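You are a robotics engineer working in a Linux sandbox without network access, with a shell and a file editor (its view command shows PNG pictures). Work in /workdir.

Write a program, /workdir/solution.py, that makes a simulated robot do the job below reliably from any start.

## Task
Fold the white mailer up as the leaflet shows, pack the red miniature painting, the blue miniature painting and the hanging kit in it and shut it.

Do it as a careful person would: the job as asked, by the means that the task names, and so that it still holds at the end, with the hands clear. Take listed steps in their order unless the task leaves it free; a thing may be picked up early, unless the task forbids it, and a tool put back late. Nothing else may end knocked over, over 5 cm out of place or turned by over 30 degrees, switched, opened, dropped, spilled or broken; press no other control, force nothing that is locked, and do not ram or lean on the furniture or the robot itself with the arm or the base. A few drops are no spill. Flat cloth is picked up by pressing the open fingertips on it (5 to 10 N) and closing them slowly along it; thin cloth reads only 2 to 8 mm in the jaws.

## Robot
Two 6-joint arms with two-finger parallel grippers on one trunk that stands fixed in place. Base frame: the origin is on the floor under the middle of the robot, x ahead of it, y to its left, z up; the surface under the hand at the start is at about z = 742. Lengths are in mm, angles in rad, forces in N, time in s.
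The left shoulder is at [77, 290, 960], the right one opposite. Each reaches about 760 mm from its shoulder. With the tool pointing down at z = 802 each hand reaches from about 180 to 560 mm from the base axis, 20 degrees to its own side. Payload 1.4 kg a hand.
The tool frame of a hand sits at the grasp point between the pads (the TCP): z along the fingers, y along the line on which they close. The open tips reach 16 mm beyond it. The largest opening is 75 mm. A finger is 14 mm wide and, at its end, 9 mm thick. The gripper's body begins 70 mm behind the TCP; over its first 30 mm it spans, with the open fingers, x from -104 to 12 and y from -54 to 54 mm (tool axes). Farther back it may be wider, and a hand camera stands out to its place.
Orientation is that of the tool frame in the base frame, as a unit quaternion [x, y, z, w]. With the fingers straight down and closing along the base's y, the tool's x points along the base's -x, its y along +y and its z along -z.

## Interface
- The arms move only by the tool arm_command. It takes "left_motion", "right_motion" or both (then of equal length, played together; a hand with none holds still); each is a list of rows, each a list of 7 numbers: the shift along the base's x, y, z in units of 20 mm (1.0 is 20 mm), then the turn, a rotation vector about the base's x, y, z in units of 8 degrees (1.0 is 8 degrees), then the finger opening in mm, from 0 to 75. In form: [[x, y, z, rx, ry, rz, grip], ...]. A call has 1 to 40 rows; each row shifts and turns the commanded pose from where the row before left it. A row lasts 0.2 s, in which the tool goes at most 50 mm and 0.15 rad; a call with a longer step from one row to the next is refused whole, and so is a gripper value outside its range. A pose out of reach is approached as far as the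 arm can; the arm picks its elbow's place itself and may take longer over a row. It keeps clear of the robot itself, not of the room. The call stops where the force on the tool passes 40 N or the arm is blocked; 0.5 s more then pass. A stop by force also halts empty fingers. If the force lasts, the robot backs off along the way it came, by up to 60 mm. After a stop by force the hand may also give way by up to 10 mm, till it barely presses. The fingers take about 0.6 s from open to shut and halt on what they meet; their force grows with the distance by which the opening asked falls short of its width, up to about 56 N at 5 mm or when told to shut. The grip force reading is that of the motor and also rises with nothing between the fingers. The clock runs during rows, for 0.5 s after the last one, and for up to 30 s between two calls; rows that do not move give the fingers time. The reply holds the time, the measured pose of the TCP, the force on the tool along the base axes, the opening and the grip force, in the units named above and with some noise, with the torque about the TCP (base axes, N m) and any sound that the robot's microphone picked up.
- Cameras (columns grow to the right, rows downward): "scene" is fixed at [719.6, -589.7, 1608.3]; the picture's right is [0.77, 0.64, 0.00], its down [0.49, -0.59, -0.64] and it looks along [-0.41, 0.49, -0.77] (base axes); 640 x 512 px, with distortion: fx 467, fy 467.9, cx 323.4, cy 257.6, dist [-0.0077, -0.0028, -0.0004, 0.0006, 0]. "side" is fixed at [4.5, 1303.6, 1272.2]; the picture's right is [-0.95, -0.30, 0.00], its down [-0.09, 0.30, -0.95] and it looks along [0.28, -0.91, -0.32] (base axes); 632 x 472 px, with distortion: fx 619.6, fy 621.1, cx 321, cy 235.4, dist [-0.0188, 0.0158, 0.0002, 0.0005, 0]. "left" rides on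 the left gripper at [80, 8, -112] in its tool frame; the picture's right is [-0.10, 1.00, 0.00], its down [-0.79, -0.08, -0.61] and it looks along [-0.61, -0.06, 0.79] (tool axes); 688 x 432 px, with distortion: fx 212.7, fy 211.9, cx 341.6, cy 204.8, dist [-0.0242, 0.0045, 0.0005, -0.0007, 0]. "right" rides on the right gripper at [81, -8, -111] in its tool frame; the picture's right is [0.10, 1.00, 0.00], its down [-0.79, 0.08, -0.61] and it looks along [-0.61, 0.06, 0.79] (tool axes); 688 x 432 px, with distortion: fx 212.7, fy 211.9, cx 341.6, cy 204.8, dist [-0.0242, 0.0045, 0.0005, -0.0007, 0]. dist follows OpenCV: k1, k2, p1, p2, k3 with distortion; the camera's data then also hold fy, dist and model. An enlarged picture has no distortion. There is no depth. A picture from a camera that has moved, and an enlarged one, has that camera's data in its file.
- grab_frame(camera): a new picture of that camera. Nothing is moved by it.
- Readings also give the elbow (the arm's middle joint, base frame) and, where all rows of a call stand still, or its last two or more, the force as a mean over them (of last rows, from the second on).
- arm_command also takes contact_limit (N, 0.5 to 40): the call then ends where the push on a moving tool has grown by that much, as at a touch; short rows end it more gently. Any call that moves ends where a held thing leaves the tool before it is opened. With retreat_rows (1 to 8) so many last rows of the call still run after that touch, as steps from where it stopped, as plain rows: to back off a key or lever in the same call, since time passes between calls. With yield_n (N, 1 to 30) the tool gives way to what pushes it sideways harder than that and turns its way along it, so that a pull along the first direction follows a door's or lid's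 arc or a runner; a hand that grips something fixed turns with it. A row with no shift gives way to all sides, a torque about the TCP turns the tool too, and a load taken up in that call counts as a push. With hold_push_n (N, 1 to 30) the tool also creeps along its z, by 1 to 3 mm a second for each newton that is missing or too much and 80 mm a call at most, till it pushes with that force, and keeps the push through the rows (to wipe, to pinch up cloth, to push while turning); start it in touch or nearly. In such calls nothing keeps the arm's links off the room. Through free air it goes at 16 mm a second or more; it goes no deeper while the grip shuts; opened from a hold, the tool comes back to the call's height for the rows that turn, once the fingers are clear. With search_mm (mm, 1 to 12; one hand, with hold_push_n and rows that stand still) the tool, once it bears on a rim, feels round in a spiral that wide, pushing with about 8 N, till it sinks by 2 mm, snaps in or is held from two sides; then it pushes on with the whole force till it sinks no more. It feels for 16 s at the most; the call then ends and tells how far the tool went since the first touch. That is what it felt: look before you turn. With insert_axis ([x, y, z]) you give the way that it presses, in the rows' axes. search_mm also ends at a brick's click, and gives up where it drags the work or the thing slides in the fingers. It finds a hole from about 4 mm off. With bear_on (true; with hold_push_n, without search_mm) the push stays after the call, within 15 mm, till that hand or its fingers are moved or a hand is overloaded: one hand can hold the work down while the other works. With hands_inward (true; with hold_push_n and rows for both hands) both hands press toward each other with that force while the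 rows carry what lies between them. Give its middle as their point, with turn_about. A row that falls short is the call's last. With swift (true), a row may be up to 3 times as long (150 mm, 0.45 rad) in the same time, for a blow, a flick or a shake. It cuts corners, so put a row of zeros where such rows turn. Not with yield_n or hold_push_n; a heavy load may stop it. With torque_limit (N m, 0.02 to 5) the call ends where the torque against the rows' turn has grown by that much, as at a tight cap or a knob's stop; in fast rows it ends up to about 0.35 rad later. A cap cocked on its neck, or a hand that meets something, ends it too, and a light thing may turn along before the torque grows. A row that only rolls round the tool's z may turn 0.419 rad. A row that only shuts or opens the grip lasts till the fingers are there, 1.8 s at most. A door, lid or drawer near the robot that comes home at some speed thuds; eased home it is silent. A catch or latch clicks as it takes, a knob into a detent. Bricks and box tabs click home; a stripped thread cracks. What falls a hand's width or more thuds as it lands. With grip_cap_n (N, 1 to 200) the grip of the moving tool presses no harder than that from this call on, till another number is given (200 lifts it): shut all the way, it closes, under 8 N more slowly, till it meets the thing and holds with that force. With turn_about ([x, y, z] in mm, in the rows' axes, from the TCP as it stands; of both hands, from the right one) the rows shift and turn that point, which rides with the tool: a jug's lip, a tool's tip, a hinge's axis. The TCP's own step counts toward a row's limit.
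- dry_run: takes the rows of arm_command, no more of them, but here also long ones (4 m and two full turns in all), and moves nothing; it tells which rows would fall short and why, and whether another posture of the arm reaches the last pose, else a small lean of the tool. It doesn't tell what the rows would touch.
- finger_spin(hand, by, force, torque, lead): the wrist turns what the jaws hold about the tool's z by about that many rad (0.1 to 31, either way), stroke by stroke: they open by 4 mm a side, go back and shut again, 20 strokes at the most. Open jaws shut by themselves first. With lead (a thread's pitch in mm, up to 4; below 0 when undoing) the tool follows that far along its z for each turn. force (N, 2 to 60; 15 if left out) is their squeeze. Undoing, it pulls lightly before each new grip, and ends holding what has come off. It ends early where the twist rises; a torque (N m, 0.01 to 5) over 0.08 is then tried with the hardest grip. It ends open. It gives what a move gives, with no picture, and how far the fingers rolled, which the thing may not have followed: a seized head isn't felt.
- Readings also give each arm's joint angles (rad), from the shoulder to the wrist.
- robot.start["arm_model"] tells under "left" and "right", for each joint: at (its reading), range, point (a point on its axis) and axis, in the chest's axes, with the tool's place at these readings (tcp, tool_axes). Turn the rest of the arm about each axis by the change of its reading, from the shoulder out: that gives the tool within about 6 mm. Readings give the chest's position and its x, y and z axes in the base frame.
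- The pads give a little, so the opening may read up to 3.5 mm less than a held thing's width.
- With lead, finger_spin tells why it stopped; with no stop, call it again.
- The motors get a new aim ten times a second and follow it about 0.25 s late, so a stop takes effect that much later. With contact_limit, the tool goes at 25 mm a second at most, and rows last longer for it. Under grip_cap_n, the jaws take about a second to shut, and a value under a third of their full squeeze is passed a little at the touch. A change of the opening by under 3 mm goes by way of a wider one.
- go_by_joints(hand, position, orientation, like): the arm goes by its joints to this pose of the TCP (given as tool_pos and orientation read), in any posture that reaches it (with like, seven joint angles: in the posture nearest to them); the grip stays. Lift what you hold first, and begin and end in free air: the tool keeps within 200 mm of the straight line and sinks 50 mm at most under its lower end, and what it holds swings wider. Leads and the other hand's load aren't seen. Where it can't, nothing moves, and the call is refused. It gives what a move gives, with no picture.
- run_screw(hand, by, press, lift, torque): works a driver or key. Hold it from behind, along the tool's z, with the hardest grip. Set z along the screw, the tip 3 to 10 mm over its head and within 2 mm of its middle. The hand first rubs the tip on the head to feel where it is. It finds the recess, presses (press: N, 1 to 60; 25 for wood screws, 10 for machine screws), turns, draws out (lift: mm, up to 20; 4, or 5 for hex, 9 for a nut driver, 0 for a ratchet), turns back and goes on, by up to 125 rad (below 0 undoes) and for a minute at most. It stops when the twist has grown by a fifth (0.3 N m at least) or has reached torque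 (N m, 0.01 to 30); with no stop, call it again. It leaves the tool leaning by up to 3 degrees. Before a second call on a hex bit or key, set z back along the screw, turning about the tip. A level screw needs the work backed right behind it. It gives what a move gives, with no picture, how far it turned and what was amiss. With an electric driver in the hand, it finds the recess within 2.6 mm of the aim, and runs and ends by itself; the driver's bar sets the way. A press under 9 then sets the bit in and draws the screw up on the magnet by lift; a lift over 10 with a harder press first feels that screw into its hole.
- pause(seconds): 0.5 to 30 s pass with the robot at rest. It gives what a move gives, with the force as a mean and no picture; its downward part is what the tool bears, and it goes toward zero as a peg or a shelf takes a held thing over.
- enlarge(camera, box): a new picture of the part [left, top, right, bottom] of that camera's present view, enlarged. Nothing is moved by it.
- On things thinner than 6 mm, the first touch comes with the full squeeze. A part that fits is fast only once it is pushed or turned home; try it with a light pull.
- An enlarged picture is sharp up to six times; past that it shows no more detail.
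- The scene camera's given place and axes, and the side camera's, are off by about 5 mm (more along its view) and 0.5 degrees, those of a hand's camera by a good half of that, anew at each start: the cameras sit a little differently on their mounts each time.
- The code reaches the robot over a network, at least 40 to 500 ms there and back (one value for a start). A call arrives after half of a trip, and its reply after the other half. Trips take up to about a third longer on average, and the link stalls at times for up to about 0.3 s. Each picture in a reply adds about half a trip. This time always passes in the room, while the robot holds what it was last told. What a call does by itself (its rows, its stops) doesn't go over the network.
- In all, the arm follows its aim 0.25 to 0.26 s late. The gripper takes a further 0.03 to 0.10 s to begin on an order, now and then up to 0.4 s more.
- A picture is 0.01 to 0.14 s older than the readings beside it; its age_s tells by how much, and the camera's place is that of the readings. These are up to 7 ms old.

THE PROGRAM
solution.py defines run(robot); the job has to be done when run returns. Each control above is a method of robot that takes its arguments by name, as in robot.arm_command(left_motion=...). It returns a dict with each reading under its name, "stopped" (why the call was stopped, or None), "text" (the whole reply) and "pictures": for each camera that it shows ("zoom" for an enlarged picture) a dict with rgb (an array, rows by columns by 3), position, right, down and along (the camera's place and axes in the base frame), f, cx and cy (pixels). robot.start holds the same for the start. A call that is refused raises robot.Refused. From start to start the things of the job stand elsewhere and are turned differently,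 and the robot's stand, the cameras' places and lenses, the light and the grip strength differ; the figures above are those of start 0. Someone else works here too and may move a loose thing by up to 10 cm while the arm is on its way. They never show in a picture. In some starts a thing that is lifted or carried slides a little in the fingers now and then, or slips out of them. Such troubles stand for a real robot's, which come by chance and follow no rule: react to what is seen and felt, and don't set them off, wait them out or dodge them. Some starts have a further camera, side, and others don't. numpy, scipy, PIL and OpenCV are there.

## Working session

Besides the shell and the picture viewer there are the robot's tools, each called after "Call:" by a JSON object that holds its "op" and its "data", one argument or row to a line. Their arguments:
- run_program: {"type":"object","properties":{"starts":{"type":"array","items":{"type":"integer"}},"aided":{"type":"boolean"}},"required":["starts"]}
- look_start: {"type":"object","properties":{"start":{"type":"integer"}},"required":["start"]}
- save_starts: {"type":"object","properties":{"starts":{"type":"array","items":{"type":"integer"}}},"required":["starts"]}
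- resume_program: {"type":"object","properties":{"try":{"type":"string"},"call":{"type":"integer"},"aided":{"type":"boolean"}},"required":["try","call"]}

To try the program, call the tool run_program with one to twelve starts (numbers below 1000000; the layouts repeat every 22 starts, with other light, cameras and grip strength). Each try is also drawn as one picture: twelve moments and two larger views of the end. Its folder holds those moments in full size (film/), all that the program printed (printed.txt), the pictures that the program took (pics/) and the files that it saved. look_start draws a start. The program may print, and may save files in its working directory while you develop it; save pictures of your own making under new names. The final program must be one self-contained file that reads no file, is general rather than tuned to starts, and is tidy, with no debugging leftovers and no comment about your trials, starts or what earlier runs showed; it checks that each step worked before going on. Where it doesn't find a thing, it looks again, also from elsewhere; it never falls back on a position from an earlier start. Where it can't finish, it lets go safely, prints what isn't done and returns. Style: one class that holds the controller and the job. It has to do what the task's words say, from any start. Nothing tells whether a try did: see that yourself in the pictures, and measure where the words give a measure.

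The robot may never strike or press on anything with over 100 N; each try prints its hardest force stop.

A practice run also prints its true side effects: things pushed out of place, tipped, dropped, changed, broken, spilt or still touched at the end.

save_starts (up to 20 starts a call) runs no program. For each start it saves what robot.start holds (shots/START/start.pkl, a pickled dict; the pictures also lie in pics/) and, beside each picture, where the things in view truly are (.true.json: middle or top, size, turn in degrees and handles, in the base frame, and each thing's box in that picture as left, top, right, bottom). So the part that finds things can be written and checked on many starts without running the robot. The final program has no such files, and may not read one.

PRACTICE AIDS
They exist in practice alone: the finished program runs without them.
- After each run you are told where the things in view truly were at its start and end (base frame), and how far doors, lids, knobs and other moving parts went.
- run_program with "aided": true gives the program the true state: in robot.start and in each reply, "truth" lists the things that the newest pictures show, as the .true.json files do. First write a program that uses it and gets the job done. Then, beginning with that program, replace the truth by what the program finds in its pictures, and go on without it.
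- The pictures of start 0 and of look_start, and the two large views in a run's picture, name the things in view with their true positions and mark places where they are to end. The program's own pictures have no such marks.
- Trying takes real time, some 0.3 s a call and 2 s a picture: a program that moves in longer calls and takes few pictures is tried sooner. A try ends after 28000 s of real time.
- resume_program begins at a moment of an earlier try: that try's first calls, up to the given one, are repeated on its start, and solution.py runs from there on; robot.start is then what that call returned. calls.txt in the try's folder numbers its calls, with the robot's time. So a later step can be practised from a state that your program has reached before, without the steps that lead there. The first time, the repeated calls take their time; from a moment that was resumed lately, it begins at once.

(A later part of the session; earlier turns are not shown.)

```bash
cd /workdir; cat src/a_head.py src/b_ctl.py
```

```text
"""Folds the white mailer, packs the two paintings and the hanging kit into it and shuts it.

Room frame: x to the robot's right, y ahead of it, z up from the table (mm, degrees).
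Mailer frame: origin under the middle of its floor, x to its right wall, y to its back wall.
"""
import itertools
import re
from collections import namedtuple

import cv2
import numpy as np
from scipy.ndimage import map_coordinates
from scipy.signal import fftconvolve
from scipy.spatial.distance import cdist
from scipy.spatial.transform import Rotation


def rot(vector):
    return cv2.Rodrigues(np.array(vector, float))[0]


def unrot(matrix):
    return Rotation.from_matrix(matrix[:3, :3]).as_rotvec()


def spin(axis, degrees):
    return rot(np.eye(3)['xyz'.index(axis)] * np.radians(degrees))


def pose(turn, place):
    matrix = np.eye(4)
    matrix[:3, :3], matrix[:3, 3] = turn, place
    return matrix


def flat(x, y, heading=0.0):
    """A pose on the table."""
    return pose(spin('z', heading), (x, y, 0))


def up(height):
    return pose(np.eye(3), (0, 0, height))


def unflat(matrix):
    return np.array([matrix[0, 3], matrix[1, 3], np.degrees(np.arctan2(matrix[1, 0], matrix[0, 0]))])


def carry(matrix, points):
    return np.asarray(points, float) @ matrix[:3, :3].T + matrix[:3, 3]


def polar(radius, degrees):
    return radius * np.array([np.cos(np.radians(degrees)), np.sin(np.radians(degrees))])


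def wrap(degrees, period=360):
    return (degrees + period / 2) % period - period / 2


def refine(misses, guess, rounds, soft):
    """Least squares that heeds misses beyond `soft` less and less. Gives the fit, its misses and its weight matrix."""
    guess = np.array(guess, float)
    for _ in range(rounds):
        now = misses(guess)
        heed = 1 / np.sqrt(1 + (now / soft) ** 2)
        slopes = np.array([(misses(guess + 0.01 * unit) - now) * 100 * heed for unit in np.eye(len(guess))])
        weight = slopes @ slopes.T + 1e-6 * np.eye(len(guess))
        guess -= np.linalg.solve(weight, slopes @ (now * heed))
    return guess, misses(guess), weight


def mirrored(half):
    return half + [(-x, y) for x, y in half[::-1] if x]


inv = np.linalg.inv
norm = np.linalg.norm

HANDS = ('left', 'right')
SIGN = {'left': -1, 'right': 1}
OTHER = {'left': 'right', 'right': 'left'}
ROOM = pose(spin('z', -90), (0, 0, 742))  # the room frame in the robot's base frame
JOINTS = [0, 1, 3, 4, 5, 6]
SPRINGS = np.array([80, 80, 80, 10, 10, 10])  # stiffness of the joints, N m per rad
FRICTION = np.radians([.15, .35, .22, .25, .23, .2])  # the lag that their friction causes
DOWN = np.array([[0., -1, 0], [-1, 0, 0], [0, 0, -1]])  # fingers down, camera toward the robot
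TIP = 16.0  # from the TCP to the fingertips
PAD = 8.4  # thickness of a fingertip
CARD = 2.8
WALL = 73.0

# The blank, panel by panel: parent, a point of the crease, its axis, outline when flat.
PANELS = {
    'floor': (None, (0, 0), (1, 0), mirrored([(93.5, -56.5), (93.5, 56.5)])),
    'front': ('floor', (0, -56.5), (-1, 0), mirrored(
        [(0, -118.6), (5.4, -120), (9.6, -124), (11.1, -129.6), (90.3, -129.6), (90.3, -56.5)])),
    'back': ('floor', (0, 56.5), (1, 0), mirrored([(90.3, 56.5), (90.3, 130.2)])),
    'lid': ('back', (0, 130), (1, 0), mirrored([(82.6, 130), (82.6, 240.5)])),
    'flap': ('lid', (0, 240.5), (1, 0), mirrored(
        [(77.3, 240.5), (77.3, 286.3), (76, 293), (71.3, 300.7), (64, 305.6), (55, 307.3)]))}
SIDE_PANELS = {
    'front ear': ('front', 90, [(90, -127.5), (117.5, -125.8), (142.2, -111.8), (142.2, -64.2), (138.3, -60.3),
                                (90, -60.3)]),
    'back ear': ('back', 90, [(90, 60.3), (138.3, 60.3), (142.2, 64.2), (142.2, 111.8), (117.5, 125.8), (90, 127.5)]),
    'outer': ('floor', 93.5, [(93.5, -58), (166.5, -58), (166.5, 58), (93.5, 58)]),
    'top': ('outer', 166.5, [(166.5, -53.7), (173, -53.7), (173, 53.7), (166.5, 53.7)]),
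    'inner': ('top', 173, [(173, -53.5), (244, -50.7), (244, -41), (247, -38.5), (247, -21), (244, -18.5),
                           (244, 18.5), (247, 21), (247, 38.5), (244, 41), (244, 50.7), (173, 53.5)]),
    'wing': ('lid', 82.6, [(82.6, 132.8), (92.7, 134.3), (105, 139), (113, 144), (121, 150.6), (135, 164.8),
                           (146, 179.6), (145.8, 210.8), (82.6, 233.6)])}
PANELS.update({
    f'{hand} {name}': (f'{hand} {parent}' if parent in SIDE_PANELS else parent, (SIGN[hand] * crease, 0),
                       (0, -SIGN[hand]), [(SIGN[hand] * x, y) for x, y in outline][::SIGN[hand]])
    for hand in HANDS for name, (parent, crease, outline) in SIDE_PANELS.items()})
LID_PANELS = ['lid', 'flap', 'left wing', 'right wing']

# A stop on a hand's way: pose, opening, the force to push with, and where that force acts
# (how far across the jaws, and how far behind the fingertips).
Stop = namedtuple('Stop', 'pose opening push across behind', defaults=(None, (0, 0, 0), 0.0, 0.0))

# What is packed, in this order: size, and colour (hue, its spread, least saturation).
GOODS = {'red miniature painting': ((75, 52, 16), (0, 16, 110)),
         'blue miniature painting': ((75, 52, 16), (217, 25, 80)),
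         'hanging kit': ((70, 44, 16), (50, 10, 130))}


class Packer:
    """The controller of both arms, their eyes, and the job."""

    def __init__(self, robot):
        self.robot = robot
        self.reading = {key: value for key, value in robot.start.items() if key != 'pictures'}
        self.chain = {hand: self.read_chain(robot.start, hand) for hand in HANDS}
        self.errors = {hand: np.zeros(24) for hand in HANDS}
        self.command = {hand: self.read_pose(hand) for hand in HANDS}
        self.grip = {hand: min(75.0, self.reading[f'{hand}_width']) for hand in HANDS}
        self.droop = {hand: np.zeros(6) for hand in HANDS}
        self.adrift = set()  # hands whose call ended early, so that their commanded pose is known only roughly
        self.box = None  # the mailer's pose
        self.bend = dict.fromkeys(PANELS, 0.0)  # the angle of each panel's crease
        self.goods = {}
        self.clicks = 0

    # ------------------------------------------------------------ kinematics

    @staticmethod
    def read_chain(start, hand):
        model = start['arm_model'][hand]
        chest = inv(ROOM) @ pose(np.eye(3), start['chest position'])
        axes = np.array(model['axis'], float)[JOINTS] @ chest[:3, :3].T
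        tool = pose(Rotation.from_matrix(np.array(model['tool_axes']).T).as_matrix(), model['tcp'])
        return {'at': np.array(model['at'])[JOINTS], 'range': np.array(model['range'])[JOINTS],
                'points': carry(chest, np.array(model['point'])[JOINTS]),
                'axes': axes / norm(axes, axis=1)[:, None], 'tool': chest @ tool}

    def forward(self, hand, joints):
        """The tool's pose, the joints' axes and a point on each, as the motors have them."""
        chain, link, axes, points = self.chain[hand], np.eye(4), [], []
        for axis, point, angle in zip(chain['axes'], chain['points'], joints - chain['at']):
            axes.append(link[:3, :3] @ axis)
            points.append(carry(link, point))
            turn = rot(axis * angle)
            link = link @ pose(turn, point - turn @ point)
        return link @ chain['tool'], np.array(axes), np.array(points)

    def inverse(self, hand, goal, joints=None):
        """Joint angles for a pose, and the miss that is left."""
        limits = self.chain[hand]['range']
        joints = np.array([0.5, 0.5, 1.4, 1.0, 1.55, 0.5]) if joints is None else joints.copy()
        for _ in range(60):
            tool, axes, points = self.forward(hand, joints)
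            miss = np.r_[goal[:3, 3] - tool[:3, 3], 200 * unrot(goal[:3, :3] @ tool[:3, :3].T)]
            if norm(miss) < 0.05:
                break
            jacobian = np.vstack([np.cross(axes, tool[:3, 3] - points).T, 200 * axes.T])
            step = np.linalg.solve(jacobian.T @ jacobian + 25 * np.eye(6), jacobian.T @ miss)
            before = joints
            joints = np.clip(joints + step * min(1, 0.4 / np.abs(step).max()), limits[:, 0] + .06, limits[:, 1] - .06)
            if np.abs(joints - before).max() < 1e-4:
                break
        return joints, norm(miss)

    def true_pose(self, hand, joints, errors=None):
        """The tool's pose with the joints' offsets, their sag and the shoulder's misplacement."""
        errors = self.errors[hand] if errors is None else errors
        tool, axes, points = self.forward(hand, joints)
        order = np.arange(6)[:, None]
        levers = (carry(tool, (-44, 0, -110)) - points + (order < 3) * (points[3] - points)
                  + (order < 2) * 1.3 * (points[2] - points))
        load = (axes * np.cross(levers, (0, 0, -1))).sum(1) / 100
        turn, middle = rot(np.radians(errors[12:15])), np.array([0, 400, 0])
        shoulder = pose(turn, middle - turn @ middle + errors[15:18])
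        return shoulder @ self.forward(hand, joints + np.radians(errors[:6] + errors[6:12] * load))[0]

    def read_pose(self, hand):
        turn = Rotation.from_quat(self.reading[f'{hand}_orientation']).as_matrix()
        return inv(ROOM) @ pose(turn, self.reading[f'{hand}_tool_pos'])

    def read_joints(self, hand):
        return self.inverse(hand, self.read_pose(hand), np.array(self.reading[f'{hand}_joint angles'])[JOINTS])[0]

    def where(self, hand):
        return self.true_pose(hand, self.read_joints(hand))

    def motor_joints(self, hand, goal):
        """The readings at which the tool truly is at the goal, or as near as it gets, and the miss."""
        joints, asked = None, goal
        for _ in range(3):
            joints, miss = self.inverse(hand, asked, joints)
            asked = goal @ inv(self.true_pose(hand, joints)) @ self.forward(hand, joints)[0]
        return joints, miss

    def wind_up(self, hand, joints, push, across, behind):
        """How far beyond their angles the soft joints must be sent for a fingertip to push with a force."""
        tool, axes, points = self.forward(hand, joints)
        return np.cross(axes, carry(tool, (0, -SIGN[hand] * across, TIP - behind)) - points) @ push / 1000 / SPRINGS

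    def order_pose(self, hand, joints):
        limits = self.chain[hand]['range']
        return self.forward(hand, np.clip(joints, limits[:, 0] + .06, limits[:, 1] - .06))[0]

    @staticmethod
    def aim(hand, place, lean=0.0, pitch=0.0, roll=0.0, across=0.0, back=0.0):
        """A tool pose, written for the right hand and mirrored for the left.

        The fingertips point inward by lean and ahead by pitch; roll turns the camera outward. The point that
        comes to the place lies level with the tips, `across` from the middle of the jaws (outward at roll 0)
        and `back` toward the camera.
        """
        turn = spin('y', lean) @ spin('x', pitch) @ spin('z', roll) @ DOWN
        goal = pose(turn, np.array(place, float) - turn @ (back, -across, TIP))
        return goal if hand == 'right' else np.diag([-1., 1, 1, 1]) @ goal @ np.diag([1., -1, 1, 1])

    @staticmethod
    def finger_points(opening, spacing=9):
        points = []
        for z in np.arange(TIP, -67, -spacing):
            slope = np.interp(-z, (-16, 15, 37, 49), (-6, -35, -59, -98))
            thick = np.interp(-z, (-16, 55), (PAD, 21))
            points += [(x, side * (opening / 2 + depth), z) for side in (-1, 1) for depth in (0, thick)
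                       for x in np.linspace(slope, 6, int((6 - slope) / spacing) + 2)]
        return np.array(points)

    def hull(self, hand, goal, opening):
        """The arm at a pose as parts made of balls (middles, radius); None if it is out of reach."""
        joints, miss = self.inverse(hand, goal)
        if miss > 1:
            return None
        _, axes, points = self.forward(hand, joints)

        def block(low, high):
            return carry(goal, list(itertools.product(*(np.linspace(a, b, int((b - a) / 15) + 2)
                                                        for a, b in zip(low, high)))))

        return {'fingers': (carry(goal, self.finger_points(opening)), 0),
                'body': (block((-101, -51, -97), (9, 51, -73)), 4),
                'camera': (block((76, -17, -134), (100, 17, -110)), 4),
                'bracket': (carry(goal, np.linspace((-20, 0, -150), (80, 0, -135), 8)), 10),
                'motor': (carry(goal, np.linspace((-44, 0, -110), (-44, 0, -200), 7)), 32),
                'wrist': (np.r_[np.linspace(points[4] - 20 * axes[4], points[4], 3),
                                np.linspace(points[3] - 20 * axes[3], points[3] + 20 * axes[3], 4)], 35),
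                'forearm': (np.linspace(points[2], points[3], 12), 30)}

    @staticmethod
    def gap(one, other):
        """The distance between two hulls."""
        return min(cdist(a, b).min() - r - s for a, r in one.values() for b, s in other.values())

    @staticmethod
    def trunk_gap(hull):
        low, high = np.array([-400, -110, 98]), np.array([400, 145, 131])
        return min(norm(np.maximum(0, np.maximum(low - points, points - high)), axis=1).min() - radius
                   for part, (points, radius) in hull.items() if part != 'forearm')

    def margin(self, hand, goal, opening=0):
        """How much room an arm has at a pose: to the trunk, to the table and to its joints' ends."""
        hull = self.hull(hand, goal, opening)
        if hull is None:
            return -99.0
        joints, (low, high) = self.inverse(hand, goal)[0], self.chain[hand]['range'].T
        return min(self.trunk_gap(hull) - 18, 3 * np.degrees(np.minimum(joints - low, high - joints).min() - .06),
                   *(points[:, 2].min() - radius for part, (points, radius) in hull.items() if part != 'fingers'))

    # ------------------------------------------------------------ motion

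    def call(self, control, **arguments):
        reply = getattr(self.robot, control)(**arguments)
        self.reading.update({key: value for key, value in reply.items() if key != 'pictures'})
        self.clicks += reply['text'].count('click')
        return reply

    def rows(self, hand, stops, step, turn):
        """The rows that lead through the stops, each with the number of its stop."""
        rows, here, grip = [], self.command[hand], self.grip[hand]
        for number, (goal, opening) in enumerate(stops):
            grip = grip if opening is None else opening
            shift = ROOM[:3, :3] @ (goal[:3, 3] - here[:3, 3])
            twist = ROOM[:3, :3] @ unrot(goal[:3, :3] @ here[:3, :3].T)
            count = int(max(1, np.ceil(norm(shift) / step), np.ceil(norm(twist) / turn)))
            row = [*(shift / count / 20).tolist(), *(np.degrees(twist) / count / 8).tolist(), float(grip)]
            rows += [(row, number)] * count
            here = goal
        return rows

    def play(self, stops, step=30, turn=0.13, **options):
        """Takes the motors through their stops; False if the call ended early.

        Card that leaves the jaws ends a call too, and then the hands go on to the stops that are left.
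        """
        rows = {hand: self.rows(hand, path, step, turn) for hand, path in stops.items()}
        count = max(map(len, rows.values()))
        rows = {hand: part + [([0.0] * 6 + part[-1][0][6:], part[-1][1])] * (count - len(part))
                for hand, part in rows.items()}
        for first in range(0, count, 40):
            motions = {f'{hand}_motion': [row for row, _ in part[first:first + 40]] for hand, part in rows.items()}
            reply = self.call('arm_command', **motions, **options)
            short = re.search(r'\(row (\d+):[^)]*short by', reply['text'])
            ended = short or re.search(r'row (\d+)', reply['stopped'] or '')
            done = min(count, first + (int(ended[1]) if ended else 40))
            for hand, part in rows.items():
                for row, _ in part[first:done]:
                    twist, shift = np.radians(row[3:6]) * 8 @ ROOM[:3, :3], 20 * np.array(row[:3]) @ ROOM[:3, :3]
                    self.command[hand] = pose(rot(twist) @ self.command[hand][:3, :3], self.command[hand][:3, 3] + shift)
                    self.grip[hand] = row[6]
                if reply['stopped']:
                    self.command[hand] = self.read_pose(hand)
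            if short or reply['stopped']:
                self.adrift |= set(stops)
                return 'left the tool' in (reply['stopped'] or '') and self.play(
                    {hand: path[rows[hand][done - 1][1]:] for hand, path in stops.items()}, step, turn, **options)
        return True

    def move(self, paths, frame=np.eye(4), settle=0, slack=30, **options):
        """Moves hands through true poses, given in the frame. A stop is a pose or a Stop."""
        stops, wanted, sent = {}, {}, {}
        for hand, path in paths.items():
            stops[hand], before = [], self.read_joints(hand)
            for stop in path if isinstance(path, list) else [path]:
                stop = Stop(*stop) if isinstance(stop, tuple) else Stop(stop)
                wanted[hand], miss = self.motor_joints(hand, frame @ stop.pose)
                if miss > slack:
                    raise RuntimeError(f'a place is out of reach of the {hand} hand')
                sent[hand] = (wanted[hand] + self.lag(hand, wanted[hand] - before)
                              + self.wind_up(hand, wanted[hand], frame[:3, :3] @ stop.push, stop.across, stop.behind))
                stops[hand].append((self.order_pose(hand, sent[hand]), stop.opening))
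                before = wanted[hand]
        arrived = self.play(stops, **options)
        for _ in range(settle):
            late = [hand for hand in paths
                    if norm((self.forward(hand, wanted[hand])[0] - self.read_pose(hand))[:3, 3]) > 1.2]
            if not late or not arrived:
                break
            for hand in late:
                sent[hand] += wanted[hand] - self.read_joints(hand)
            arrived = self.play({hand: [(self.order_pose(hand, sent[hand]), None)] for hand in late})
        return arrived

    def travel(self, goals, frame=np.eye(4), **options):
        """Takes free hands straight to their goals, each wrist turning the way that its joints allow."""
        paths = {}
        for hand, stop in goals.items():
            expected = self.order_pose(hand, self.read_joints(hand) + self.droop[hand])
            if hand in self.adrift or norm((expected - self.command[hand])[:3, 3]) > 8:
                self.anchor(hand)
            stop = Stop(*stop) if isinstance(stop, tuple) else Stop(stop)
            here, goal = self.where(hand), frame @ stop.pose
            start, end = self.read_joints(hand), self.motor_joints(hand, goal)[0]
            shares = np.linspace(0, 1, int(np.abs(end - start).max() / 0.8) + 2)[1:]
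            paths[hand] = [Stop(pose(self.true_pose(hand, start + share * (end - start))[:3, :3],
                                     here[:3, 3] + share * (goal - here)[:3, 3]), stop.opening) for share in shares]
        return self.move(paths, step=45, turn=0.14, **options)

    def lag(self, hand, travel):
        """By how much the joints, held back by friction and weight, end short of their orders."""
        return self.droop[hand] + FRICTION * np.tanh(travel / 0.004)

    def anchor(self, hand):
        """Orders a free hand to its own place in absolute terms, so that its commanded pose is known exactly."""
        goal = self.order_pose(hand, self.read_joints(hand) + self.droop[hand])
        place = ROOM @ goal
        self.call('go_by_joints', hand=hand, position=place[:3, 3].tolist(),
                  orientation=Rotation.from_matrix(place[:3, :3]).as_quat().tolist(),
                  like=self.reading[f'{hand}_joint angles'])
        self.command[hand] = goal
        self.adrift -= {hand}

    def shift(self, offsets, opening=None, **options):
        """Moves hands by offsets in the room, from where they were last sent."""
        return self.play({hand: [(pose(np.eye(3), offset) @ self.command[hand], opening)]
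                          for hand, offset in offsets.items()}, **options)

    def jaws(self, hand, opening, force=200):
        """Opens or shuts the jaws and tells how wide they then are."""
        self.play({hand: [(self.command[hand], opening)] * 2}, grip_cap_n=force)
        return self.reading[f'{hand}_width']
```

```bash
cd /workdir; cat src/c_eye.py src/d_cal.py
```

```text
    # ------------------------------------------------------------ pictures

    def picture(self, camera):
        view = dict(self.call('grab_frame', camera=camera)['pictures'][camera], camera=camera)
        turn = Rotation.from_matrix(np.array([view['right'], view['down'], view['along']]).T).as_matrix()
        view['pose'] = inv(ROOM) @ pose(turn, view['position'])
        if camera in HANDS:
            view['joints'], view['mount'] = self.read_joints(camera), inv(self.read_pose(camera)) @ view['pose']
            view['pose'] = self.camera_pose(view, self.errors[camera])
        view['colour'] = view['rgb'].astype(np.float32)
        return view

    def camera_pose(self, view, errors):
        mount = view['mount'] @ pose(rot(np.radians(errors[18:21])), errors[21:24])
        return self.true_pose(view['camera'], view['joints'], errors) @ mount

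    @staticmethod
    def project(view, points, camera=None):
        """Pixels of points; those behind the lens or far out of its field land far off the picture."""
        camera = view['pose'] if camera is None else camera
        local = (np.asarray(points, float) - camera[:3, 3]) @ camera[:3, :3]
        depth = np.maximum(local[..., 2], 1e-3)
        x, y = np.clip(local[..., 0] / depth, -50, 50), np.clip(local[..., 1] / depth, -50, 50)
        k1, k2, p1, p2, k3 = view.get('dist', (0, 0, 0, 0, 0))
        r2 = np.minimum(x * x + y * y, 5)
        gain = 1 + r2 * (k1 + r2 * (k2 + r2 * k3))
        x, y = x * gain + 2 * p1 * x * y + p2 * (r2 + 2 * x * x), y * gain + p1 * (r2 + 2 * y * y) + 2 * p2 * x * y
        return np.stack([view['f'] * x + view['cx'], view.get('fy', view['f']) * y + view['cy']], -1)

    @staticmethod
    def sample(view, pixels):
        """Colours at pixels; black off the picture."""
        where = [pixels[..., 1], pixels[..., 0]]
        return np.stack([map_coordinates(view['colour'][..., band], where, order=1) for band in range(3)], -1)

    @staticmethod
    def warmth(colour):
        return (colour[..., 0] - colour[..., 2]) / (colour.sum(-1) + 10)

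    def is_wood(self, colour):
        return (self.warmth(colour) > 0.095) & (colour[..., 0] > 45)

    def is_card(self, colour):
        return (np.abs(self.warmth(colour)) < 0.085) & (colour[..., 2] > 85)

    # ------------------------------------------------------------ the mailer's shape

    @staticmethod
    def panel_poses(bend):
        """For each panel, the motion that takes it from the flat blank's middle plane to its place."""
        poses = {}
        for name, (parent, point, axis, _) in PANELS.items():
            turn, point = rot(np.radians(bend[name]) * np.r_[axis, 0.]), np.r_[point, 0.]
            above = poses[parent] if parent else pose(np.eye(3), (0, 0, CARD / 2))
            poses[name] = above @ pose(turn, point - turn @ point)
        return poses

    @staticmethod
    def rim(name, spacing):
        """Points along a panel's outline, and the outline's direction at each."""
        outline = np.array(PANELS[name][3], float)
        points, directions = [], []
        for start, end in zip(outline, np.roll(outline, -1, 0)):
            length = norm(end - start)
            count = max(1, int(length / spacing)) if length > 5 else 0
            points += [np.r_[start + (end - start) * (index + .5) / count, 0] for index in range(count)]
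            directions += [np.r_[end - start, 0] / length] * count
        return np.array(points), np.array(directions)

    def silhouette(self, view, box, bend, camera=None):
        """Where the mailer's outline shows in a view: panel, point on it, pixel and outward direction."""
        poses = {name: box @ motion for name, motion in self.panel_poses(bend).items()}
        eye = (view['pose'] if camera is None else camera)[:3, 3]
        size = np.array(view['rgb'].shape[1::-1])
        cover, found = np.zeros(size[::-1], np.uint8), []
        for name, motion in poses.items():
            points, directions = self.rim(name, 4)
            pixels = self.project(view, carry(motion, points), camera)
            along = self.project(view, carry(motion, points + directions), camera) - pixels
            outward = np.c_[-along[:, 1], along[:, 0]] / (norm(along, axis=1)[:, None] + 1e-9)
            outward *= np.sign(carry(inv(motion), eye)[2])
            rise = self.project(view, carry(motion, points + (0, 0, 1)), camera) - pixels
            points[:, 2] = np.sign((rise * outward).sum(1)) * CARD / 2
            pixels = self.project(view, carry(motion, points), camera)
            cv2.fillPoly(cover, [np.round(pixels).astype(np.int32)], 1)
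            found.append((np.full(len(points), name, object), points, pixels, outward))
        names, points, pixels, outward = map(np.concatenate, zip(*found))
        keep = ((pixels > 6) & (pixels < size - 7)).all(1)
        for distance in (3, 5):
            beyond = np.clip(np.round(pixels + distance * outward).astype(int), 0, size - 1)
            keep &= cover[beyond[:, 1], beyond[:, 0]] == 0
        return names[keep], points[keep], pixels[keep], outward[keep]

    def edges(self, view, pixels, outward, reach):
        """Seeks the step from card to table along each direction; tells where it was found and how far off."""
        offsets = np.arange(-reach - 4, reach + 4.01, 0.5)
        colour = self.sample(view, pixels[:, None] + offsets[None, :, None] * outward[:, None])
        step = colour[:, 6:-10, 2] - colour[:, 10:-6, 2]
        fitting = (self.warmth(colour[:, 2:-14]) < 0.08) & self.is_wood(colour[:, 16:])
        score = np.where(fitting, step / (1 + (offsets[8:-8] / reach) ** 2), 0)
        rows, best = np.arange(len(pixels)), score.argmax(1)
        found = (score[rows, best] > 14) & (best > 0) & (best < score.shape[1] - 1)
        best = np.clip(best, 1, score.shape[1] - 2)
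        before, peak, after = (step[rows, best + index] for index in (-1, 0, 1))
        fine = np.clip((before - after) / (2 * (before - 2 * peak + after) - 1e-6), -1, 1)
        return found, offsets[8:-8][best] + fine / 2

    def search_blank(self, views):
        """The flat blank's rough pose, and how well it matches (0 to 1)."""
        cell = 5
        xs, ys = np.arange(-700, 701, cell), np.arange(50, 901, cell)
        grid = np.stack(np.meshgrid(xs, ys, [CARD]), -1)[:, :, 0]
        colours = [self.sample(view, self.project(view, grid)) for view in views]
        votes = sum(self.is_card(colour).astype(float) - self.is_wood(colour) for colour in colours)
        votes = np.clip(votes, -1, 1)
        matches = []
        for heading in range(-180, 180, 4):
            shape = np.zeros((141, 141), np.uint8)
            for *_, outline in PANELS.values():
                corners = np.array(outline) @ spin('z', heading)[:2, :2].T / cell + 70
                cv2.fillPoly(shape, [np.round(corners).astype(np.int32)], 1)
            border = cv2.dilate(shape, np.ones((13, 13))) - shape
            score = fftconvolve(votes, (shape / shape.sum() - border / border.sum())[::-1, ::-1], 'same') / 2
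            row, column = np.unravel_index(score.argmax(), score.shape)
            matches.append((score[row, column], xs[column], ys[row], heading))
        score, *place = max(matches)
        return flat(*place), score

    def fit_camera(self, view):
        """The camera's pose in the frame of the flat blank, with a weight matrix; None if the fit is poor."""
        camera = inv(self.box) @ view['pose']
        for reach in (28, 16, 8, 4, 3):
            names, points, pixels, outward = self.silhouette(view, np.eye(4), self.bend, camera)
            found, offsets = self.edges(view, pixels, outward, reach)
            found &= ~np.isin(names, LID_PANELS)
            if found.sum() < 60:
                return None
            points, outward = points[found] + (0, 0, CARD / 2), outward[found]
            seen = pixels[found] + offsets[found, None] * outward

            def misses(change):
                moved = camera @ pose(rot(change[:3] / 200), change[3:])
                return ((self.project(view, points, moved) - seen) * outward).sum(1)

            change, left, weight = refine(misses, np.zeros(6), 5, reach / 6)
            camera = camera @ pose(rot(change[:3] / 200), change[3:])
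        if np.median(np.abs(left)) > 0.4:
            return None
        spread = inv(weight) + np.diag([.3, .3, .3, .4, .4, .4]) ** 2
        return camera, inv(np.linalg.cholesky(spread))

    def fit_errors(self, sightings):
        """Fits the errors of both arms and the blank's pose to the camera poses that the blank revealed."""
        expected = np.repeat([1.5, .6, .7, 4, .3, 2.5], [6, 6, 3, 3, 3, 3])

        def misses(guess):
            errors, box = dict(zip(HANDS, guess[3:].reshape(2, 24))), flat(*guess[:3])
            parts = [errors[hand] / expected for hand in HANDS]
            for view, camera, weight in sightings:
                gap = inv(box @ camera) @ self.camera_pose(view, errors[view['camera']])
                parts.append(weight @ np.r_[200 * unrot(gap), gap[:3, 3]])
            return np.concatenate(parts)

        guess = refine(misses, np.r_[unflat(self.box), self.errors['left'], self.errors['right']], 1, 1e3)[0]
        guess, left, _ = refine(misses, guess, 3, 3)
        self.box, self.errors = flat(*guess[:3]), dict(zip(HANDS, guess[3:].reshape(2, 24)))
        return norm(left[48:].reshape(-1, 6), axis=1)


    # ------------------------------------------------------------ finding the goods

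    def spot(self, view, name, base=0.0):
        """One of the goods as a view shows it, lying at a height: its pose and the fit's miss; None if unseen."""
        hue, saturation, value = np.moveaxis(cv2.cvtColor(view['rgb'], cv2.COLOR_RGB2HSV_FULL).astype(float), -1, 0)
        size, (middle, spread, vivid) = GOODS[name]
        mask = (np.abs(wrap(hue * 360 / 256 - middle)) < spread) & (saturation > vivid) & (value > 35)
        mask = cv2.morphologyEx(mask.astype(np.uint8), cv2.MORPH_CLOSE, np.ones((3, 3)))
        mask = cv2.morphologyEx(mask, cv2.MORPH_OPEN, np.ones((3, 3)))
        corners = np.array(list(itertools.product((-.5, .5), (-.5, .5), (0, 1)))) * size + (0, 0, base)
        directions, fits = polar(1, np.arange(0, 360, 10)), []
        for patch in sorted(cv2.findContours(mask, cv2.RETR_EXTERNAL, cv2.CHAIN_APPROX_SIMPLE)[0], key=cv2.contourArea)[-4:]:
            pixels = patch[:, 0].astype(float)
            ray = np.r_[((pixels.min(0) + pixels.max(0)) / 2 - (view['cx'], view['cy'])) / view['f'], 1]
            depth = (base + 8 - view['pose'][2, 3]) / (view['pose'][2, :3] @ ray)
            x, y, _ = carry(view['pose'], ray * depth)
            if depth < 0 or abs(x) > 640 or not 150 < y < 720 or cv2.contourArea(patch) * (depth / view['f']) ** 2 < 700:
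                continue
            extent = (pixels @ directions).max(0) + 0.5

            def misses(guess):
                return (self.project(view, carry(flat(*guess), corners)) @ directions).max(0) - extent

            for heading in (0, 45, 90, 135):
                place, left, _ = refine(misses, (x, y, heading), 8, 1.5)
                fits.append((np.abs(left).mean() * depth / view['f'], *place))
        if not fits or min(fits)[0] > 12:
            return None
        return flat(*min(fits)[1:]), min(fits)[0]
    # ------------------------------------------------------------ getting ready

    def rest_pose(self, hand):
        return self.aim(hand, (290, 330, 205), 0, 0, 20)

    def calibrate(self):
        """Finds the flat blank, then learns the errors of arms and cameras by viewing it from many sides."""
        for hand in HANDS:
            self.anchor(hand)
        self.move({hand: (self.rest_pose(hand), 75) for hand in HANDS})
        views = [self.picture(camera) for camera in (*HANDS, 'scene')]
        self.box, match = self.search_blank(views)
        if match < 0.4:
            raise RuntimeError('the flat mailer is not to be seen')
        stands = [((170, 400, 150), 0, 0, 90), ((100, 410, 110), 35, 10, 90), ((130, 460, 120), 10, 30, 45),
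                  ((240, 380, 110), -25, 15, 20), ((130, 340, 100), 10, 0, -30), ((90, 330, 90), 45, 0, 0),
                  ((150, 280, 120), 5, -28, 85), ((130, 330, 150), 0, -12, 30)]
        sightings, views = [], views[:2]
        for count, stand in enumerate([None] + stands):
            if stand:
                self.move({hand: self.aim(hand, *stand) for hand in HANDS})
                for hand in HANDS:
                    wanted = self.motor_joints(hand, self.aim(hand, *stand))[0]
                    self.droop[hand] += np.clip(wanted - self.read_joints(hand), -.015, .015) / count
                views = [self.picture(hand) for hand in HANDS]
            fits = [(view, self.fit_camera(view)) for view in views]
            sightings += [(view, *fit) for view, fit in fits if fit]
            if sightings:
                left = self.fit_errors(sightings)
        self.note('calibrated', len(sightings), left, *map(np.degrees,self.droop.values()), unflat(self.box))

    def note(self, *words):
        pass
```

```bash
cd /workdir; cat src/e_fold.py
```

```text
    # ------------------------------------------------------------ folding

    @staticmethod
    def sided(hand, x, y, heading=0.0):
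        """A frame on the table, written for the right hand and mirrored for the left."""
        return flat(SIGN[hand] * x, y, SIGN[hand] * heading)

    def press(self, hand, goal, frame, push, opening=None, across=0.0):
        """Comes down on a pose from just above it, then builds up a downward push without sliding."""
        self.move({hand: (up(12) @ goal, opening)}, frame, settle=2)
        self.move({hand: [up(-6) @ goal] * 3}, frame, step=7)
        self.move({hand: Stop(goal, None, (0, 0, -push), across)}, frame, step=8)

    def standing(self, hand, point, lean, pitch, roll):
        """The pose at which shut fingertips stand on a point of the mailer's upper face."""
        x, y, _ = carry(self.box, (*point, 0))
        goal = self.aim(hand, (SIGN[hand] * x, y, CARD), lean, pitch, roll)
        return up(np.abs(goal[2, :2]) @ (6, PAD)) @ goal

    def hold(self, hand, goal, push=18):
        """Pins the mailer to the table."""
        self.travel({hand: (pose(np.eye(3), (0, 0, 40)) @ goal @ up(-60), 0)})
        self.press(hand, goal, np.eye(4), push)

    def unhold(self, hand, goal):
        self.move({hand: [goal, up(12) @ goal, up(40) @ goal @ up(-70)]})

    def card(self, bend, names=PANELS):
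        """Panels at the given angles as a hull."""
        poses, parts = self.panel_poses({**self.bend, **bend}), {}
        for name in names:
            rim = self.rim(name, 8)[0]
            rings = [rim.mean(0) + share * (rim[::skip] - rim.mean(0)) for share, skip in ((1, 1), (.7, 2), (.35, 4))]
            parts[name] = carry(self.box @ poses[name], np.concatenate(rings)), CARD / 2
        return parts

    @staticmethod
    def on_side(outer, rolled, along, off):
        """(x, z) of a point on the right side's inner wall, `off` from its outer face."""
        whole = outer + rolled
        return (np.array([93.5, CARD / 2]) + polar(73, outer) + polar(6.5, outer + rolled / 2)
                + polar(along, whole) + polar(off, whole - 90))

    def finger(self, hand, place, push, lean, pitch, roll):
        """A stop with the inner edge of the shut fingertips at (x, z), pushing with a force in that plane."""
        across = -PAD * np.sign(np.cos(np.radians(roll)))
        return Stop(self.aim(hand, (place[0], 0, place[1]), lean, pitch, roll, across), 0,
                    (SIGN[hand] * push[0], 0, push[1]), across)

    def behind(self, hand, angle, normal, axial, *stance):
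        """A stop with the fingers behind the edge of a wall whose crease is the frame's y axis."""
        place = polar(WALL, angle) + polar(CARD / 2, angle - 90) + (0, CARD / 2) - polar(18, max(90, angle))
        return self.finger(hand, place, polar(normal, angle + 90) - polar(axial, angle), *stance)

    def flick(self, hand, frame, edge, path, force, *stance):
        """Bends a flat panel up by pressing the fingers against its edge and lifting it by friction."""
        def at(place, push=(0, 0), lean=-3):
            return self.finger(hand, place, push, lean, *stance)

        self.move({hand: [at((edge + 8, 40)), at((edge + 8, 8))]}, frame, settle=1)
        self.move({hand: at((edge + 8, -4))}, frame, step=5)
        self.move({hand: [at((edge, -1), (-force - 2, -4)), at((edge, -1), (-force, -4))]}, frame, step=12)
        self.move({hand: [at((edge, 10), (-force, 0))] + [at(*stop) for stop in path]}, frame, step=6)

    def on_front(self, hand, lean, pitch, roll, radius=42, tilt=0, push=(0, 0)):
        """A stop with the front wall between the jaws and the floor tilted up about its back crease."""
        x, z = polar(113, tilt) + polar(radius, 90 - lean)
        goal = flat(0, 56.5, -90 * SIGN[hand]) @ self.aim(hand, (x, 0, z), lean, pitch, roll)
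        return Stop(goal, None, (0, -push[0], push[1]))

    def behind_back(self, angle, lean, normal, axial):
        """A stop with the left fingertips behind the back wall, just below the lid's crease."""
        stop = self.finger('left', polar(62, angle) + polar(CARD / 2, angle - 90) + (0, CARD / 2),
                           polar(normal, angle + 90) - polar(axial, angle), lean, 10, 0)
        frame = flat(0, 56.5, -90)
        return stop._replace(pose=frame @ stop.pose, push=frame[:3, :3] @ stop.push)

    def plan_front(self):
        """Chooses which hand lifts the front wall, and how both hands stand for it."""
        swept = [self.card({'front': angle}, ('front', 'left front ear', 'right front ear')) for angle in (60, 90, 120)]
        lifts, plans = [], []
        for hand, pitch, roll, side in itertools.product(HANDS, (-8, -20, 5, 20), (0, 180), (1, -1)):
            frames = [self.box @ flat(side * x, -56.5, -90 * SIGN[hand]) for x in (-26, 60)]
            poses = [frames[stage] @ self.finger(hand, place, (0, 0), lean, pitch, roll).pose for stage, place, lean in
                     ((0, (81, 5), -3), (0, (25, 55), 5), (1, (85, 10), 8), (1, (-38, 48), 15))]
            room = min(30, *(self.margin(hand, goal) for goal in poses)) - abs(pitch + 5) / 5
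            lifts.append((room, hand, frames, (pitch, roll), side, poses[1::2]))
        for room, hand, frames, stance, side, poses in sorted(lifts, key=lambda lift: -lift[0])[:6]:
            lifters = [self.hull(hand, goal, 0) for goal in poses]
            for lean, pitch, roll in itertools.product((55, 40, 20), (0, 25, -20), (0, 45)):
                goal = self.standing(OTHER[hand], (-42 * side, 22), lean, pitch, roll)
                holder = self.hull(OTHER[hand], goal, 0)
                if all(lifters) and holder:
                    gaps = [(self.gap(holder, lifter) - 45) / 2 for lifter in lifters]
                    gaps += [2 * self.gap(holder, card) for card in swept]
                    plans.append((min(room, self.margin(OTHER[hand], goal), *gaps), hand, frames, stance, goal))
        return max(plans, key=lambda plan: plan[0])

    def raise_front(self):
        """Lifts the front wall off the table and creases it, so that the mailer can be held by it."""
        room, hand, frames, stance, holder = self.plan_front()

        def at(x, z, lean):
            return self.finger(hand, (x, z), (0, 0), lean, *stance)

        self.note('plan', room, hand, stance)
        self.hold(OTHER[hand], holder, 24)
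        self.travel({hand: at(WALL + 8, 60, -3)}, frames[0])
        self.flick(hand, frames[0], WALL, [(polar(WALL, angle), polar(normal, angle + 90) - polar(6, angle), lean)
                                           for angle, normal, lean in ((25, 1.7, 0), (52, 2.7, 5))], 6.5, *stance)
        self.note('flicked')
        self.move({hand: [at(66, 38, 5), at(85, 25, 8)]}, frames[0], step=15)
        self.move({hand: [at(85, 25, 8), at(82, 8, 8)]}, frames[1], step=20)
        self.move({hand: [self.behind(hand, *stop, *stance) for stop in (
            (22, 0, 3, 8), (45, 2.4, 3, 10), (70, 3.4, 1, 12), (95, 5, 1, 15), (108, 6, 2, 15))]}, frames[1], step=12)
        self.note('stroked')
        self.move({hand: [self.behind(hand, 85, 2, 0, 15, *stance), self.behind(hand, 50, 0, 0, 12, *stance),
                          at(60, 110, 8)]}, frames[1], step=20)
        self.unhold(OTHER[hand], holder)
        self.travel({hand: (self.rest_pose(hand), 75) for hand in HANDS})
        self.bend['front'] = 55

    def route(self, goal):
        """Poses of the mailer on its way to a goal: it first slides there, then turns."""
        start = unflat(self.box)
        count, turn = int(norm(goal[:2] - start[:2]) / 40) + 1, wrap(goal[2] - start[2])
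        slide = np.linspace(start, (*goal[:2], start[2]), count + 1)
        return [flat(*place) for place in np.r_[slide, np.linspace(slide[-1], slide[-1] + (0, 0, turn),
                                                                   int(abs(turn) / 6) + 2)[1:]]]

    def pinch_front(self, hand, pitch, roll):
        lean = np.clip(88 - self.bend['front'], 0, 30)
        self.travel({hand: (self.on_front(hand, lean, pitch, roll, 115).pose, 55)}, self.box)
        self.move({hand: self.on_front(hand, lean, pitch, roll)}, self.box, settle=1)
        return 1 < self.jaws(hand, 0) < 6

    def pull(self, hand, pitch, roll, route, lean):
        """Takes the mailer along a route by its front wall, lifted a little."""
        grip = self.on_front(hand, lean, pitch, roll).pose
        self.move({hand: [up(8) @ place @ grip for place in route + route[-1:]] + [route[-1] @ grip]}, step=25, turn=.1)
        self.box = route[-1]

    def release_front(self, hand, pitch, roll, lean):
        self.jaws(hand, 45)
        self.move({hand: self.on_front(hand, lean, pitch, roll, 115)}, self.box)

    def drag(self, goal, last, hands=HANDS[::-1]):
        """Brings the mailer to a goal in as many grips as it takes, and keeps the last grip."""
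        for _ in range(5):
            route, lean = self.route(np.array(goal, float)), np.clip(88 - self.bend['front'], 0, 20)

            def length(stance):
                return len(list(itertools.takewhile(lambda place: min(
                    self.margin(stance[0], place @ self.on_front(stance[0], lean, *stance[1:], radius).pose, 45)
                    for radius in (42, 115)) > 8, route)))

            stances = [last] + list(itertools.product(hands, (0, 15, -15, 30), (180, 0)))
            stance = last if length(last) == len(route) else max(stances, key=length)
            self.note('drag', stance, length(stance), len(route))
            if self.pinch_front(*stance):
                self.pull(*stance, route[:length(stance)], lean)
                if stance == last and length(last) == len(route):
                    return
            self.release_front(*stance, lean)
            self.travel({stance[0]: self.rest_pose(stance[0])})
            self.look()
        raise RuntimeError('the mailer could not be turned')

    def fold_back(self):
        """The right hand holds the front wall throughout; the lid points to the left."""
        crease = self.box @ flat(0, 56.5, -90)

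        def tilted(tilt, lean, normal=0):
            return self.on_front('right', lean, 30, 0, 42, tilt, polar(normal, tilt + 90))

        def left(x, z, lean, pitch=0):
            return self.aim('left', (x, 0, z), lean, pitch, 0, PAD)

        self.travel({'left': (left(60, 80, 48), 0)}, crease)
        self.press('left', left(32, 4, 52), crease, 15)
        self.move({'right': [tilted(30, 0, 1.5), tilted(60, -5, 2.5), tilted(85, -12, 4), tilted(100, -16, 4.5)]},
                  self.box, step=15, turn=.08)
        self.note('rolled')
        self.move({'right': [tilted(80, -8, 2), tilted(50, 0)]}, self.box, step=20, turn=.1)
        self.move({'left': [left(32, 8, 52), left(130, 45, 52), left(270, 60, 58, 10), left(280, 20, 58, 10)]},
                  crease, step=40)
        self.move({'right': [tilted(25, 0), tilted(0, 0), tilted(0, -5, -4)]}, self.box, step=20, turn=.1)
        self.note('down')
        self.move({'left': left(110, 20, 60, 10)}, crease, step=40)
        for *stop, lean, against in ((45, 60, 0, 0, -5, 0), (70, 58, 2, 1.5, -5, 1), (92, 50, 5, 3, -3, 3),
                                     (115, 40, 6, 3, 20, 2), (140, 30, 7, 2, 48, 0), (168, 25, 10, 0, 55, 0)):
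            self.move({'left': self.behind_back(*stop),
                       'right': self.on_front('right', lean, 30, 0, push=(-against, -5))}, self.box, step=15, turn=.08)
        self.note('over')
        self.call('pause', seconds=30)
        self.move({'left': [self.behind_back(*stop) for stop in ((140, 30, 3, 0), (110, 42, 1, 0), (80, 50, 0, 0))]
                   + [flat(0, 56.5, -90) @ left(45, 20, 50, 10)]}, self.box)
        self.note('back set')

    def fold_front(self):
        """The left fingertips stand on the table behind the back wall, so that the mailer cannot slide."""
        self.press('left', self.aim('left', (16, 0, 0), 50, 10, 0, PAD), self.box @ flat(0, 56.5, -90), 12)
        self.move({'right': [self.on_front('right', lean, 30, 0, push=(0, -push))
                             for lean, push in ((20, 3), (-22, 6), (10, 2))]}, self.box, step=15, turn=.1)
        self.release_front('right', 30, 0, 10)
        self.note('free')
        crease = self.box @ flat(25, -56.5, -90)
        self.move({'right': [(self.aim('right', (75, 0, z), 5, 15), 0) for z in (95, 40)]}, crease)
        for stop in ((60, 0, 0, 5), (78, 2.5, 2, 3), (97, 5, 3.5, 5), (120, 6, 3, 12), (145, 7, 2, 18), (168, 8.5, 1, 20)):
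            self.move({'right': self.behind('right', *stop, 15, 0)}, crease, step=12, turn=.08)
        self.note('over')
        self.call('pause', seconds=30)
        self.move({'right': [self.behind('right', *stop, 15, 0) for stop in ((140, 3, 0, 18), (110, 1, 0, 12), (80, 0, 0, 5))]
                   + [self.aim('right', (30, 0, 120), 5, 15)]}, crease)
        self.note('front set')
        self.move({'left': [self.box @ flat(0, 56.5, -90) @ self.aim('left', (x, 0, z), 50, 10, 0, PAD)
                            for x, z in ((16, 0), (30, 15), (120, 80))]})
        self.travel({hand: (self.rest_pose(hand), 75) for hand in HANDS})

    def touch(self, hand, point, normal, push, lean, pitch=0.0, roll=0.0, opening=0.0, finger=0):
        """A stop with fingertips on a face with this normal, pushing into it; written for the right hand.

        It is both fingertips, shut, or one of them (finger 1: the outer or far one, -1: the other).
        """
        axes, across = self.aim('right', (0, 0, 0), lean, pitch, roll)[:3, :2], finger * (opening + PAD) / 2
        middle = point + axes @ (np.clip(3 * normal @ axes, -1, 1) * (6, PAD / 2 if finger else PAD))
        return Stop(self.aim(hand, middle, lean, pitch, roll, across), opening, -push * normal * (SIGN[hand], 1, 1), across)

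    def on_panel(self, hand, name, bend, x, y, off, push, *stance):
        """A stop on a panel's outer face, at a point of the flat blank; written for the right hand."""
        bend = {**self.bend, **{key.replace(hand, 'right'): self.bend[key] for key in PANELS if hand in key}, **bend}
        motion = self.panel_poses(bend)[name]
        return self.touch(hand, carry(motion, (x, y, -CARD / 2 - off)), -motion[:3, 2], push, *stance)

    def on_wall(self, hand, angle):
        """The pose for holding the front wall, leaning at this angle, near the hand's own end of it."""
        return self.box @ pose(spin('x', 90 - angle), (0, -56.5, CARD / 2)) @ self.aim(hand, (50, 0, 50), 42, 0, 90)

    def grab_front(self, hand):
        """Takes hold of the front wall, stands it upright and presses the mailer to the table by it."""
        goal = self.on_wall(hand, self.bend['front'])
        self.travel({hand: (up(60) @ goal, 60)})
        self.move({hand: goal}, settle=2)
        self.jaws(hand, 0)
        self.move({hand: [Stop(self.on_wall(hand, angle), None, (0, 0, -8)) for angle in (self.bend['front'], 90)]}, step=8)
        self.bend['front'] = 90

    def let_go(self, hand):
        goal = self.on_wall(hand, 90)
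        self.move({hand: [goal, (goal, 50), (goal, 50), (goal, 50), up(70) @ goal]})

    def fold_back_ear(self, hand):
        """Swings the ear round by pushing low on it and a little upward, so that its wall hardly gives."""
        steps = ((self.bend[f'{hand} back ear'], 12, 54, 0, 5), (10, 14, 51, 12, 0), (30, 20, 48, 27, -15),
                 (60, 26, 35, 37, -20), (90, 26, 22, 43, -5), (120, 22, 14, 42, 0), (145, 20, 13, 44, 0), (160, 20, 13, 45, 0))

        def at(step, off=0, force=1):
            angle, height, *stance = steps[step]
            stop = self.on_panel(hand, 'right back ear', {'right back ear': angle}, 131, 56.5 + height, off,
                                 force * (0.8 + angle / 75), *stance)
            return stop._replace(push=stop.push + (0, 0, force * np.interp(angle, (0, 30, 90, 140), (0, 1, 1, 0))))

        first = at(0, 13, 0).pose
        self.travel({hand: (up(25) @ first @ up(-80), 0)}, self.box)
        self.move({hand: first}, self.box, settle=1)
        self.move({hand: [at(step) for step in range(len(steps))]}, self.box, step=12, turn=.1)
        self.note('back ear over')
        self.call('pause', seconds=3)
        self.move({hand: [at(6, 0, .5), at(5, 0, 0), at(4, 6, 0), at(4, 14, 0).pose @ up(-90)]}, self.box, step=15)
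        self.note('back ear set')

    def fold_front_ear(self, hand):
        """Swings the ear round with the far finger of the open jaws, then squeezes it against its wall."""
        def at(angle, force, off=0, height=35):
            x, y = (90, -56.5) + polar(40, angle) + polar(CARD / 2 + off, angle - 90)
            push = polar(force, angle + 90)
            across = 37.5 + PAD * (1 + np.cos(np.radians(angle))) / 2
            goal = self.aim(hand, (x, y, height), 45, 0, 90, across, -6 * np.sin(np.radians(angle)))
            return Stop(goal, 75, (SIGN[hand] * push[0], push[1], 0), across)

        start = self.bend[f'{hand} front ear']
        self.travel({hand: at(start, 0, 18, 110)}, self.box)
        self.move({hand: at(start, 0, 18)}, self.box, settle=1)
        self.move({hand: [at(*stop) for stop in ((start, 0), (35, 1.4), (70, 2.2), (100, 2.6), (130, 3))]}, self.box, step=12)
        self.move({hand: [(self.aim(hand, (x, -55, 35), 45, 0, 90), opening)
                          for x, opening in ((58, 60), (55, 40), (55, 20))]}, self.box, step=8)
        self.jaws(hand, 0, 15)
        self.note('front ear over')
        self.move({hand: [(self.aim(hand, (55, -55, z), 45, 0, 90), 75) for z in (35, 35, 35, 35, 110)]
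                   + [self.aim(hand, (200, -30, 120), 45, 0, 45)]}, self.box, grip_cap_n=200)
        self.note('front ear set')

    def nudge_back(self, hand):
        """Draws the back wall upright by its lid's wing."""
        def at(angle, off=0, push=0, x=122):
            return self.on_panel(hand, 'right wing', {'back': angle}, x, 196, off, push, 50, 8, 0)

        start = self.bend['back']
        self.travel({hand: at(start, 25, 0, 185)}, self.box)
        self.move({hand: [at(start, 25), at(start), at(85, 0, .5), at(94, 0, .7)]}, self.box, step=15)
        self.move({hand: [at(80)]}, self.box, step=5)
        self.move({hand: [at(80, 5), at(80, 5, 0, 190)]}, self.box, step=20)
        self.note('nudged')

    def roll_side(self, hand):
        """Scoops the side strip up while the other hand tips the mailer, and rolls it over the ears."""
        def on(outer, rolled, along, lean, opening=0, force=0, drag=0):
            across, whole = -opening / 2 - np.interp(rolled, (70, 110), (PAD, 0)), outer + rolled
            (x, z), push = self.on_side(outer, rolled, along, CARD / 2), polar(force, whole + 90) + polar(drag, whole)
            return Stop(self.aim(hand, (x, -8, z), lean, 22, 0, across), opening, (SIGN[hand] * push[0], 0, push[1]), across)

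        edge, grip = self.box @ self.sided(hand, -93.5, 0), self.on_wall(OTHER[hand], 90)
        self.travel({hand: on(18, 0, 110, 50)}, self.box)
        self.move({OTHER[hand]: [grip, up(1) @ edge @ pose(spin('y', -10 * SIGN[hand]), (0, 0, 0)) @ inv(edge) @ grip]},
                  turn=.06)
        self.move({hand: [on(7, 0, 95, 55), on(9, 0, 42, 55)]}, self.box, step=20)
        self.move({OTHER[hand]: [grip, Stop(grip, None, (0, 0, -8))]}, turn=.06, step=10)
        self.note('down')
        self.move({hand: [on(*stop) for stop in ((22, 0, 40, 52, 0, 1.8), (38, 0, 36, 45, 0, 1, -.5), (58, 0, 30, 35, 20, 1.4, -1),
                                                 (76, 0, 26, 28, 45, 1.8, -1), (88, 0, 24, 22, 55, 2))]}, self.box, step=12, turn=.08)
        self.note('up')
        for stop in ((90, 15, 24, 22, 55, 7, -3), (90, 32, 24, 20, 55, 12, -4), (90, 55, 26, 12, 55, 9), (90, 80, 28, 4, 55, 8, 2),
                     (90, 110, 30, 0, 55, 10, 3), (90, 135, 33, 0, 52, 8, 3), (90, 157, 36, 0, 38, 5, 2)):
            self.move({hand: on(*stop)}, self.box, step=10, turn=.08)
            self.note(f'side {stop[1]}')

    def lock_side(self, hand):
        """Squeezes the rolled wall until its tabs are over their slots, then strokes them down till they click."""
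        def at(z):
            return self.aim(hand, (90.5, -12, z), 0, 23)

        clicks = self.clicks
        self.move({hand: (at(38), 38)}, self.box, step=6)
        for force in (10, 13, 10, 15):
            self.move({hand: [(at(17), 34)]}, self.box, step=6)
            width = self.jaws(hand, 0)
            self.note('squeezed')
            self.jaws(hand, width + 5)
            for height in (17, 30):
                if width < 12 and self.clicks == clicks:
                    self.move({hand: [(at(height), width + 7)]}, self.box, step=6)
                    self.jaws(hand, 0, force)
                    self.move({hand: [Stop(at(height - 3), None, (0, 0, -2.2 * force))] * 3}, self.box, step=5)
                    self.note('stroked')
                    self.move({hand: [at(15), (at(15), width + 7), at(15), at(15)]}, self.box, step=8)
            if self.clicks > clicks:
                break
        self.move({hand: [(at(17), 40), at(17), at(17), at(100)]}, self.box, grip_cap_n=200)
        return self.clicks > clicks

    def seat_side(self, hand):
        goal = self.aim(hand, (87, -12, 78), 0, 23)
        self.move({hand: [(up(20) @ goal, 0)] * 4 + [goal]}, self.box, step=10)
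        self.move({hand: [Stop(goal, None, (0, 0, -26))] * 5}, self.box, step=10)
        self.move({hand: [goal, up(25) @ goal]}, self.box, step=15)
        self.note('seated')

    def fold_end(self, hand):
        """Folds the ears and the double wall at one end, while the other hand holds the front wall."""
        self.grab_front(OTHER[hand])
        self.note('grabbed')
        self.fold_back_ear(hand)
        self.fold_front_ear(hand)
        if hand == 'right':
            self.bend['back'] = 70
            self.nudge_back(hand)
        self.mark(f'{hand} ears')
        self.roll_side(hand)
        self.mark(f'{hand} rolled')
        self.note('locked', self.lock_side(hand))
        self.seat_side(hand)
        self.let_go(OTHER[hand])
        self.travel({hand: (self.rest_pose(hand), 75) for hand in HANDS})
```

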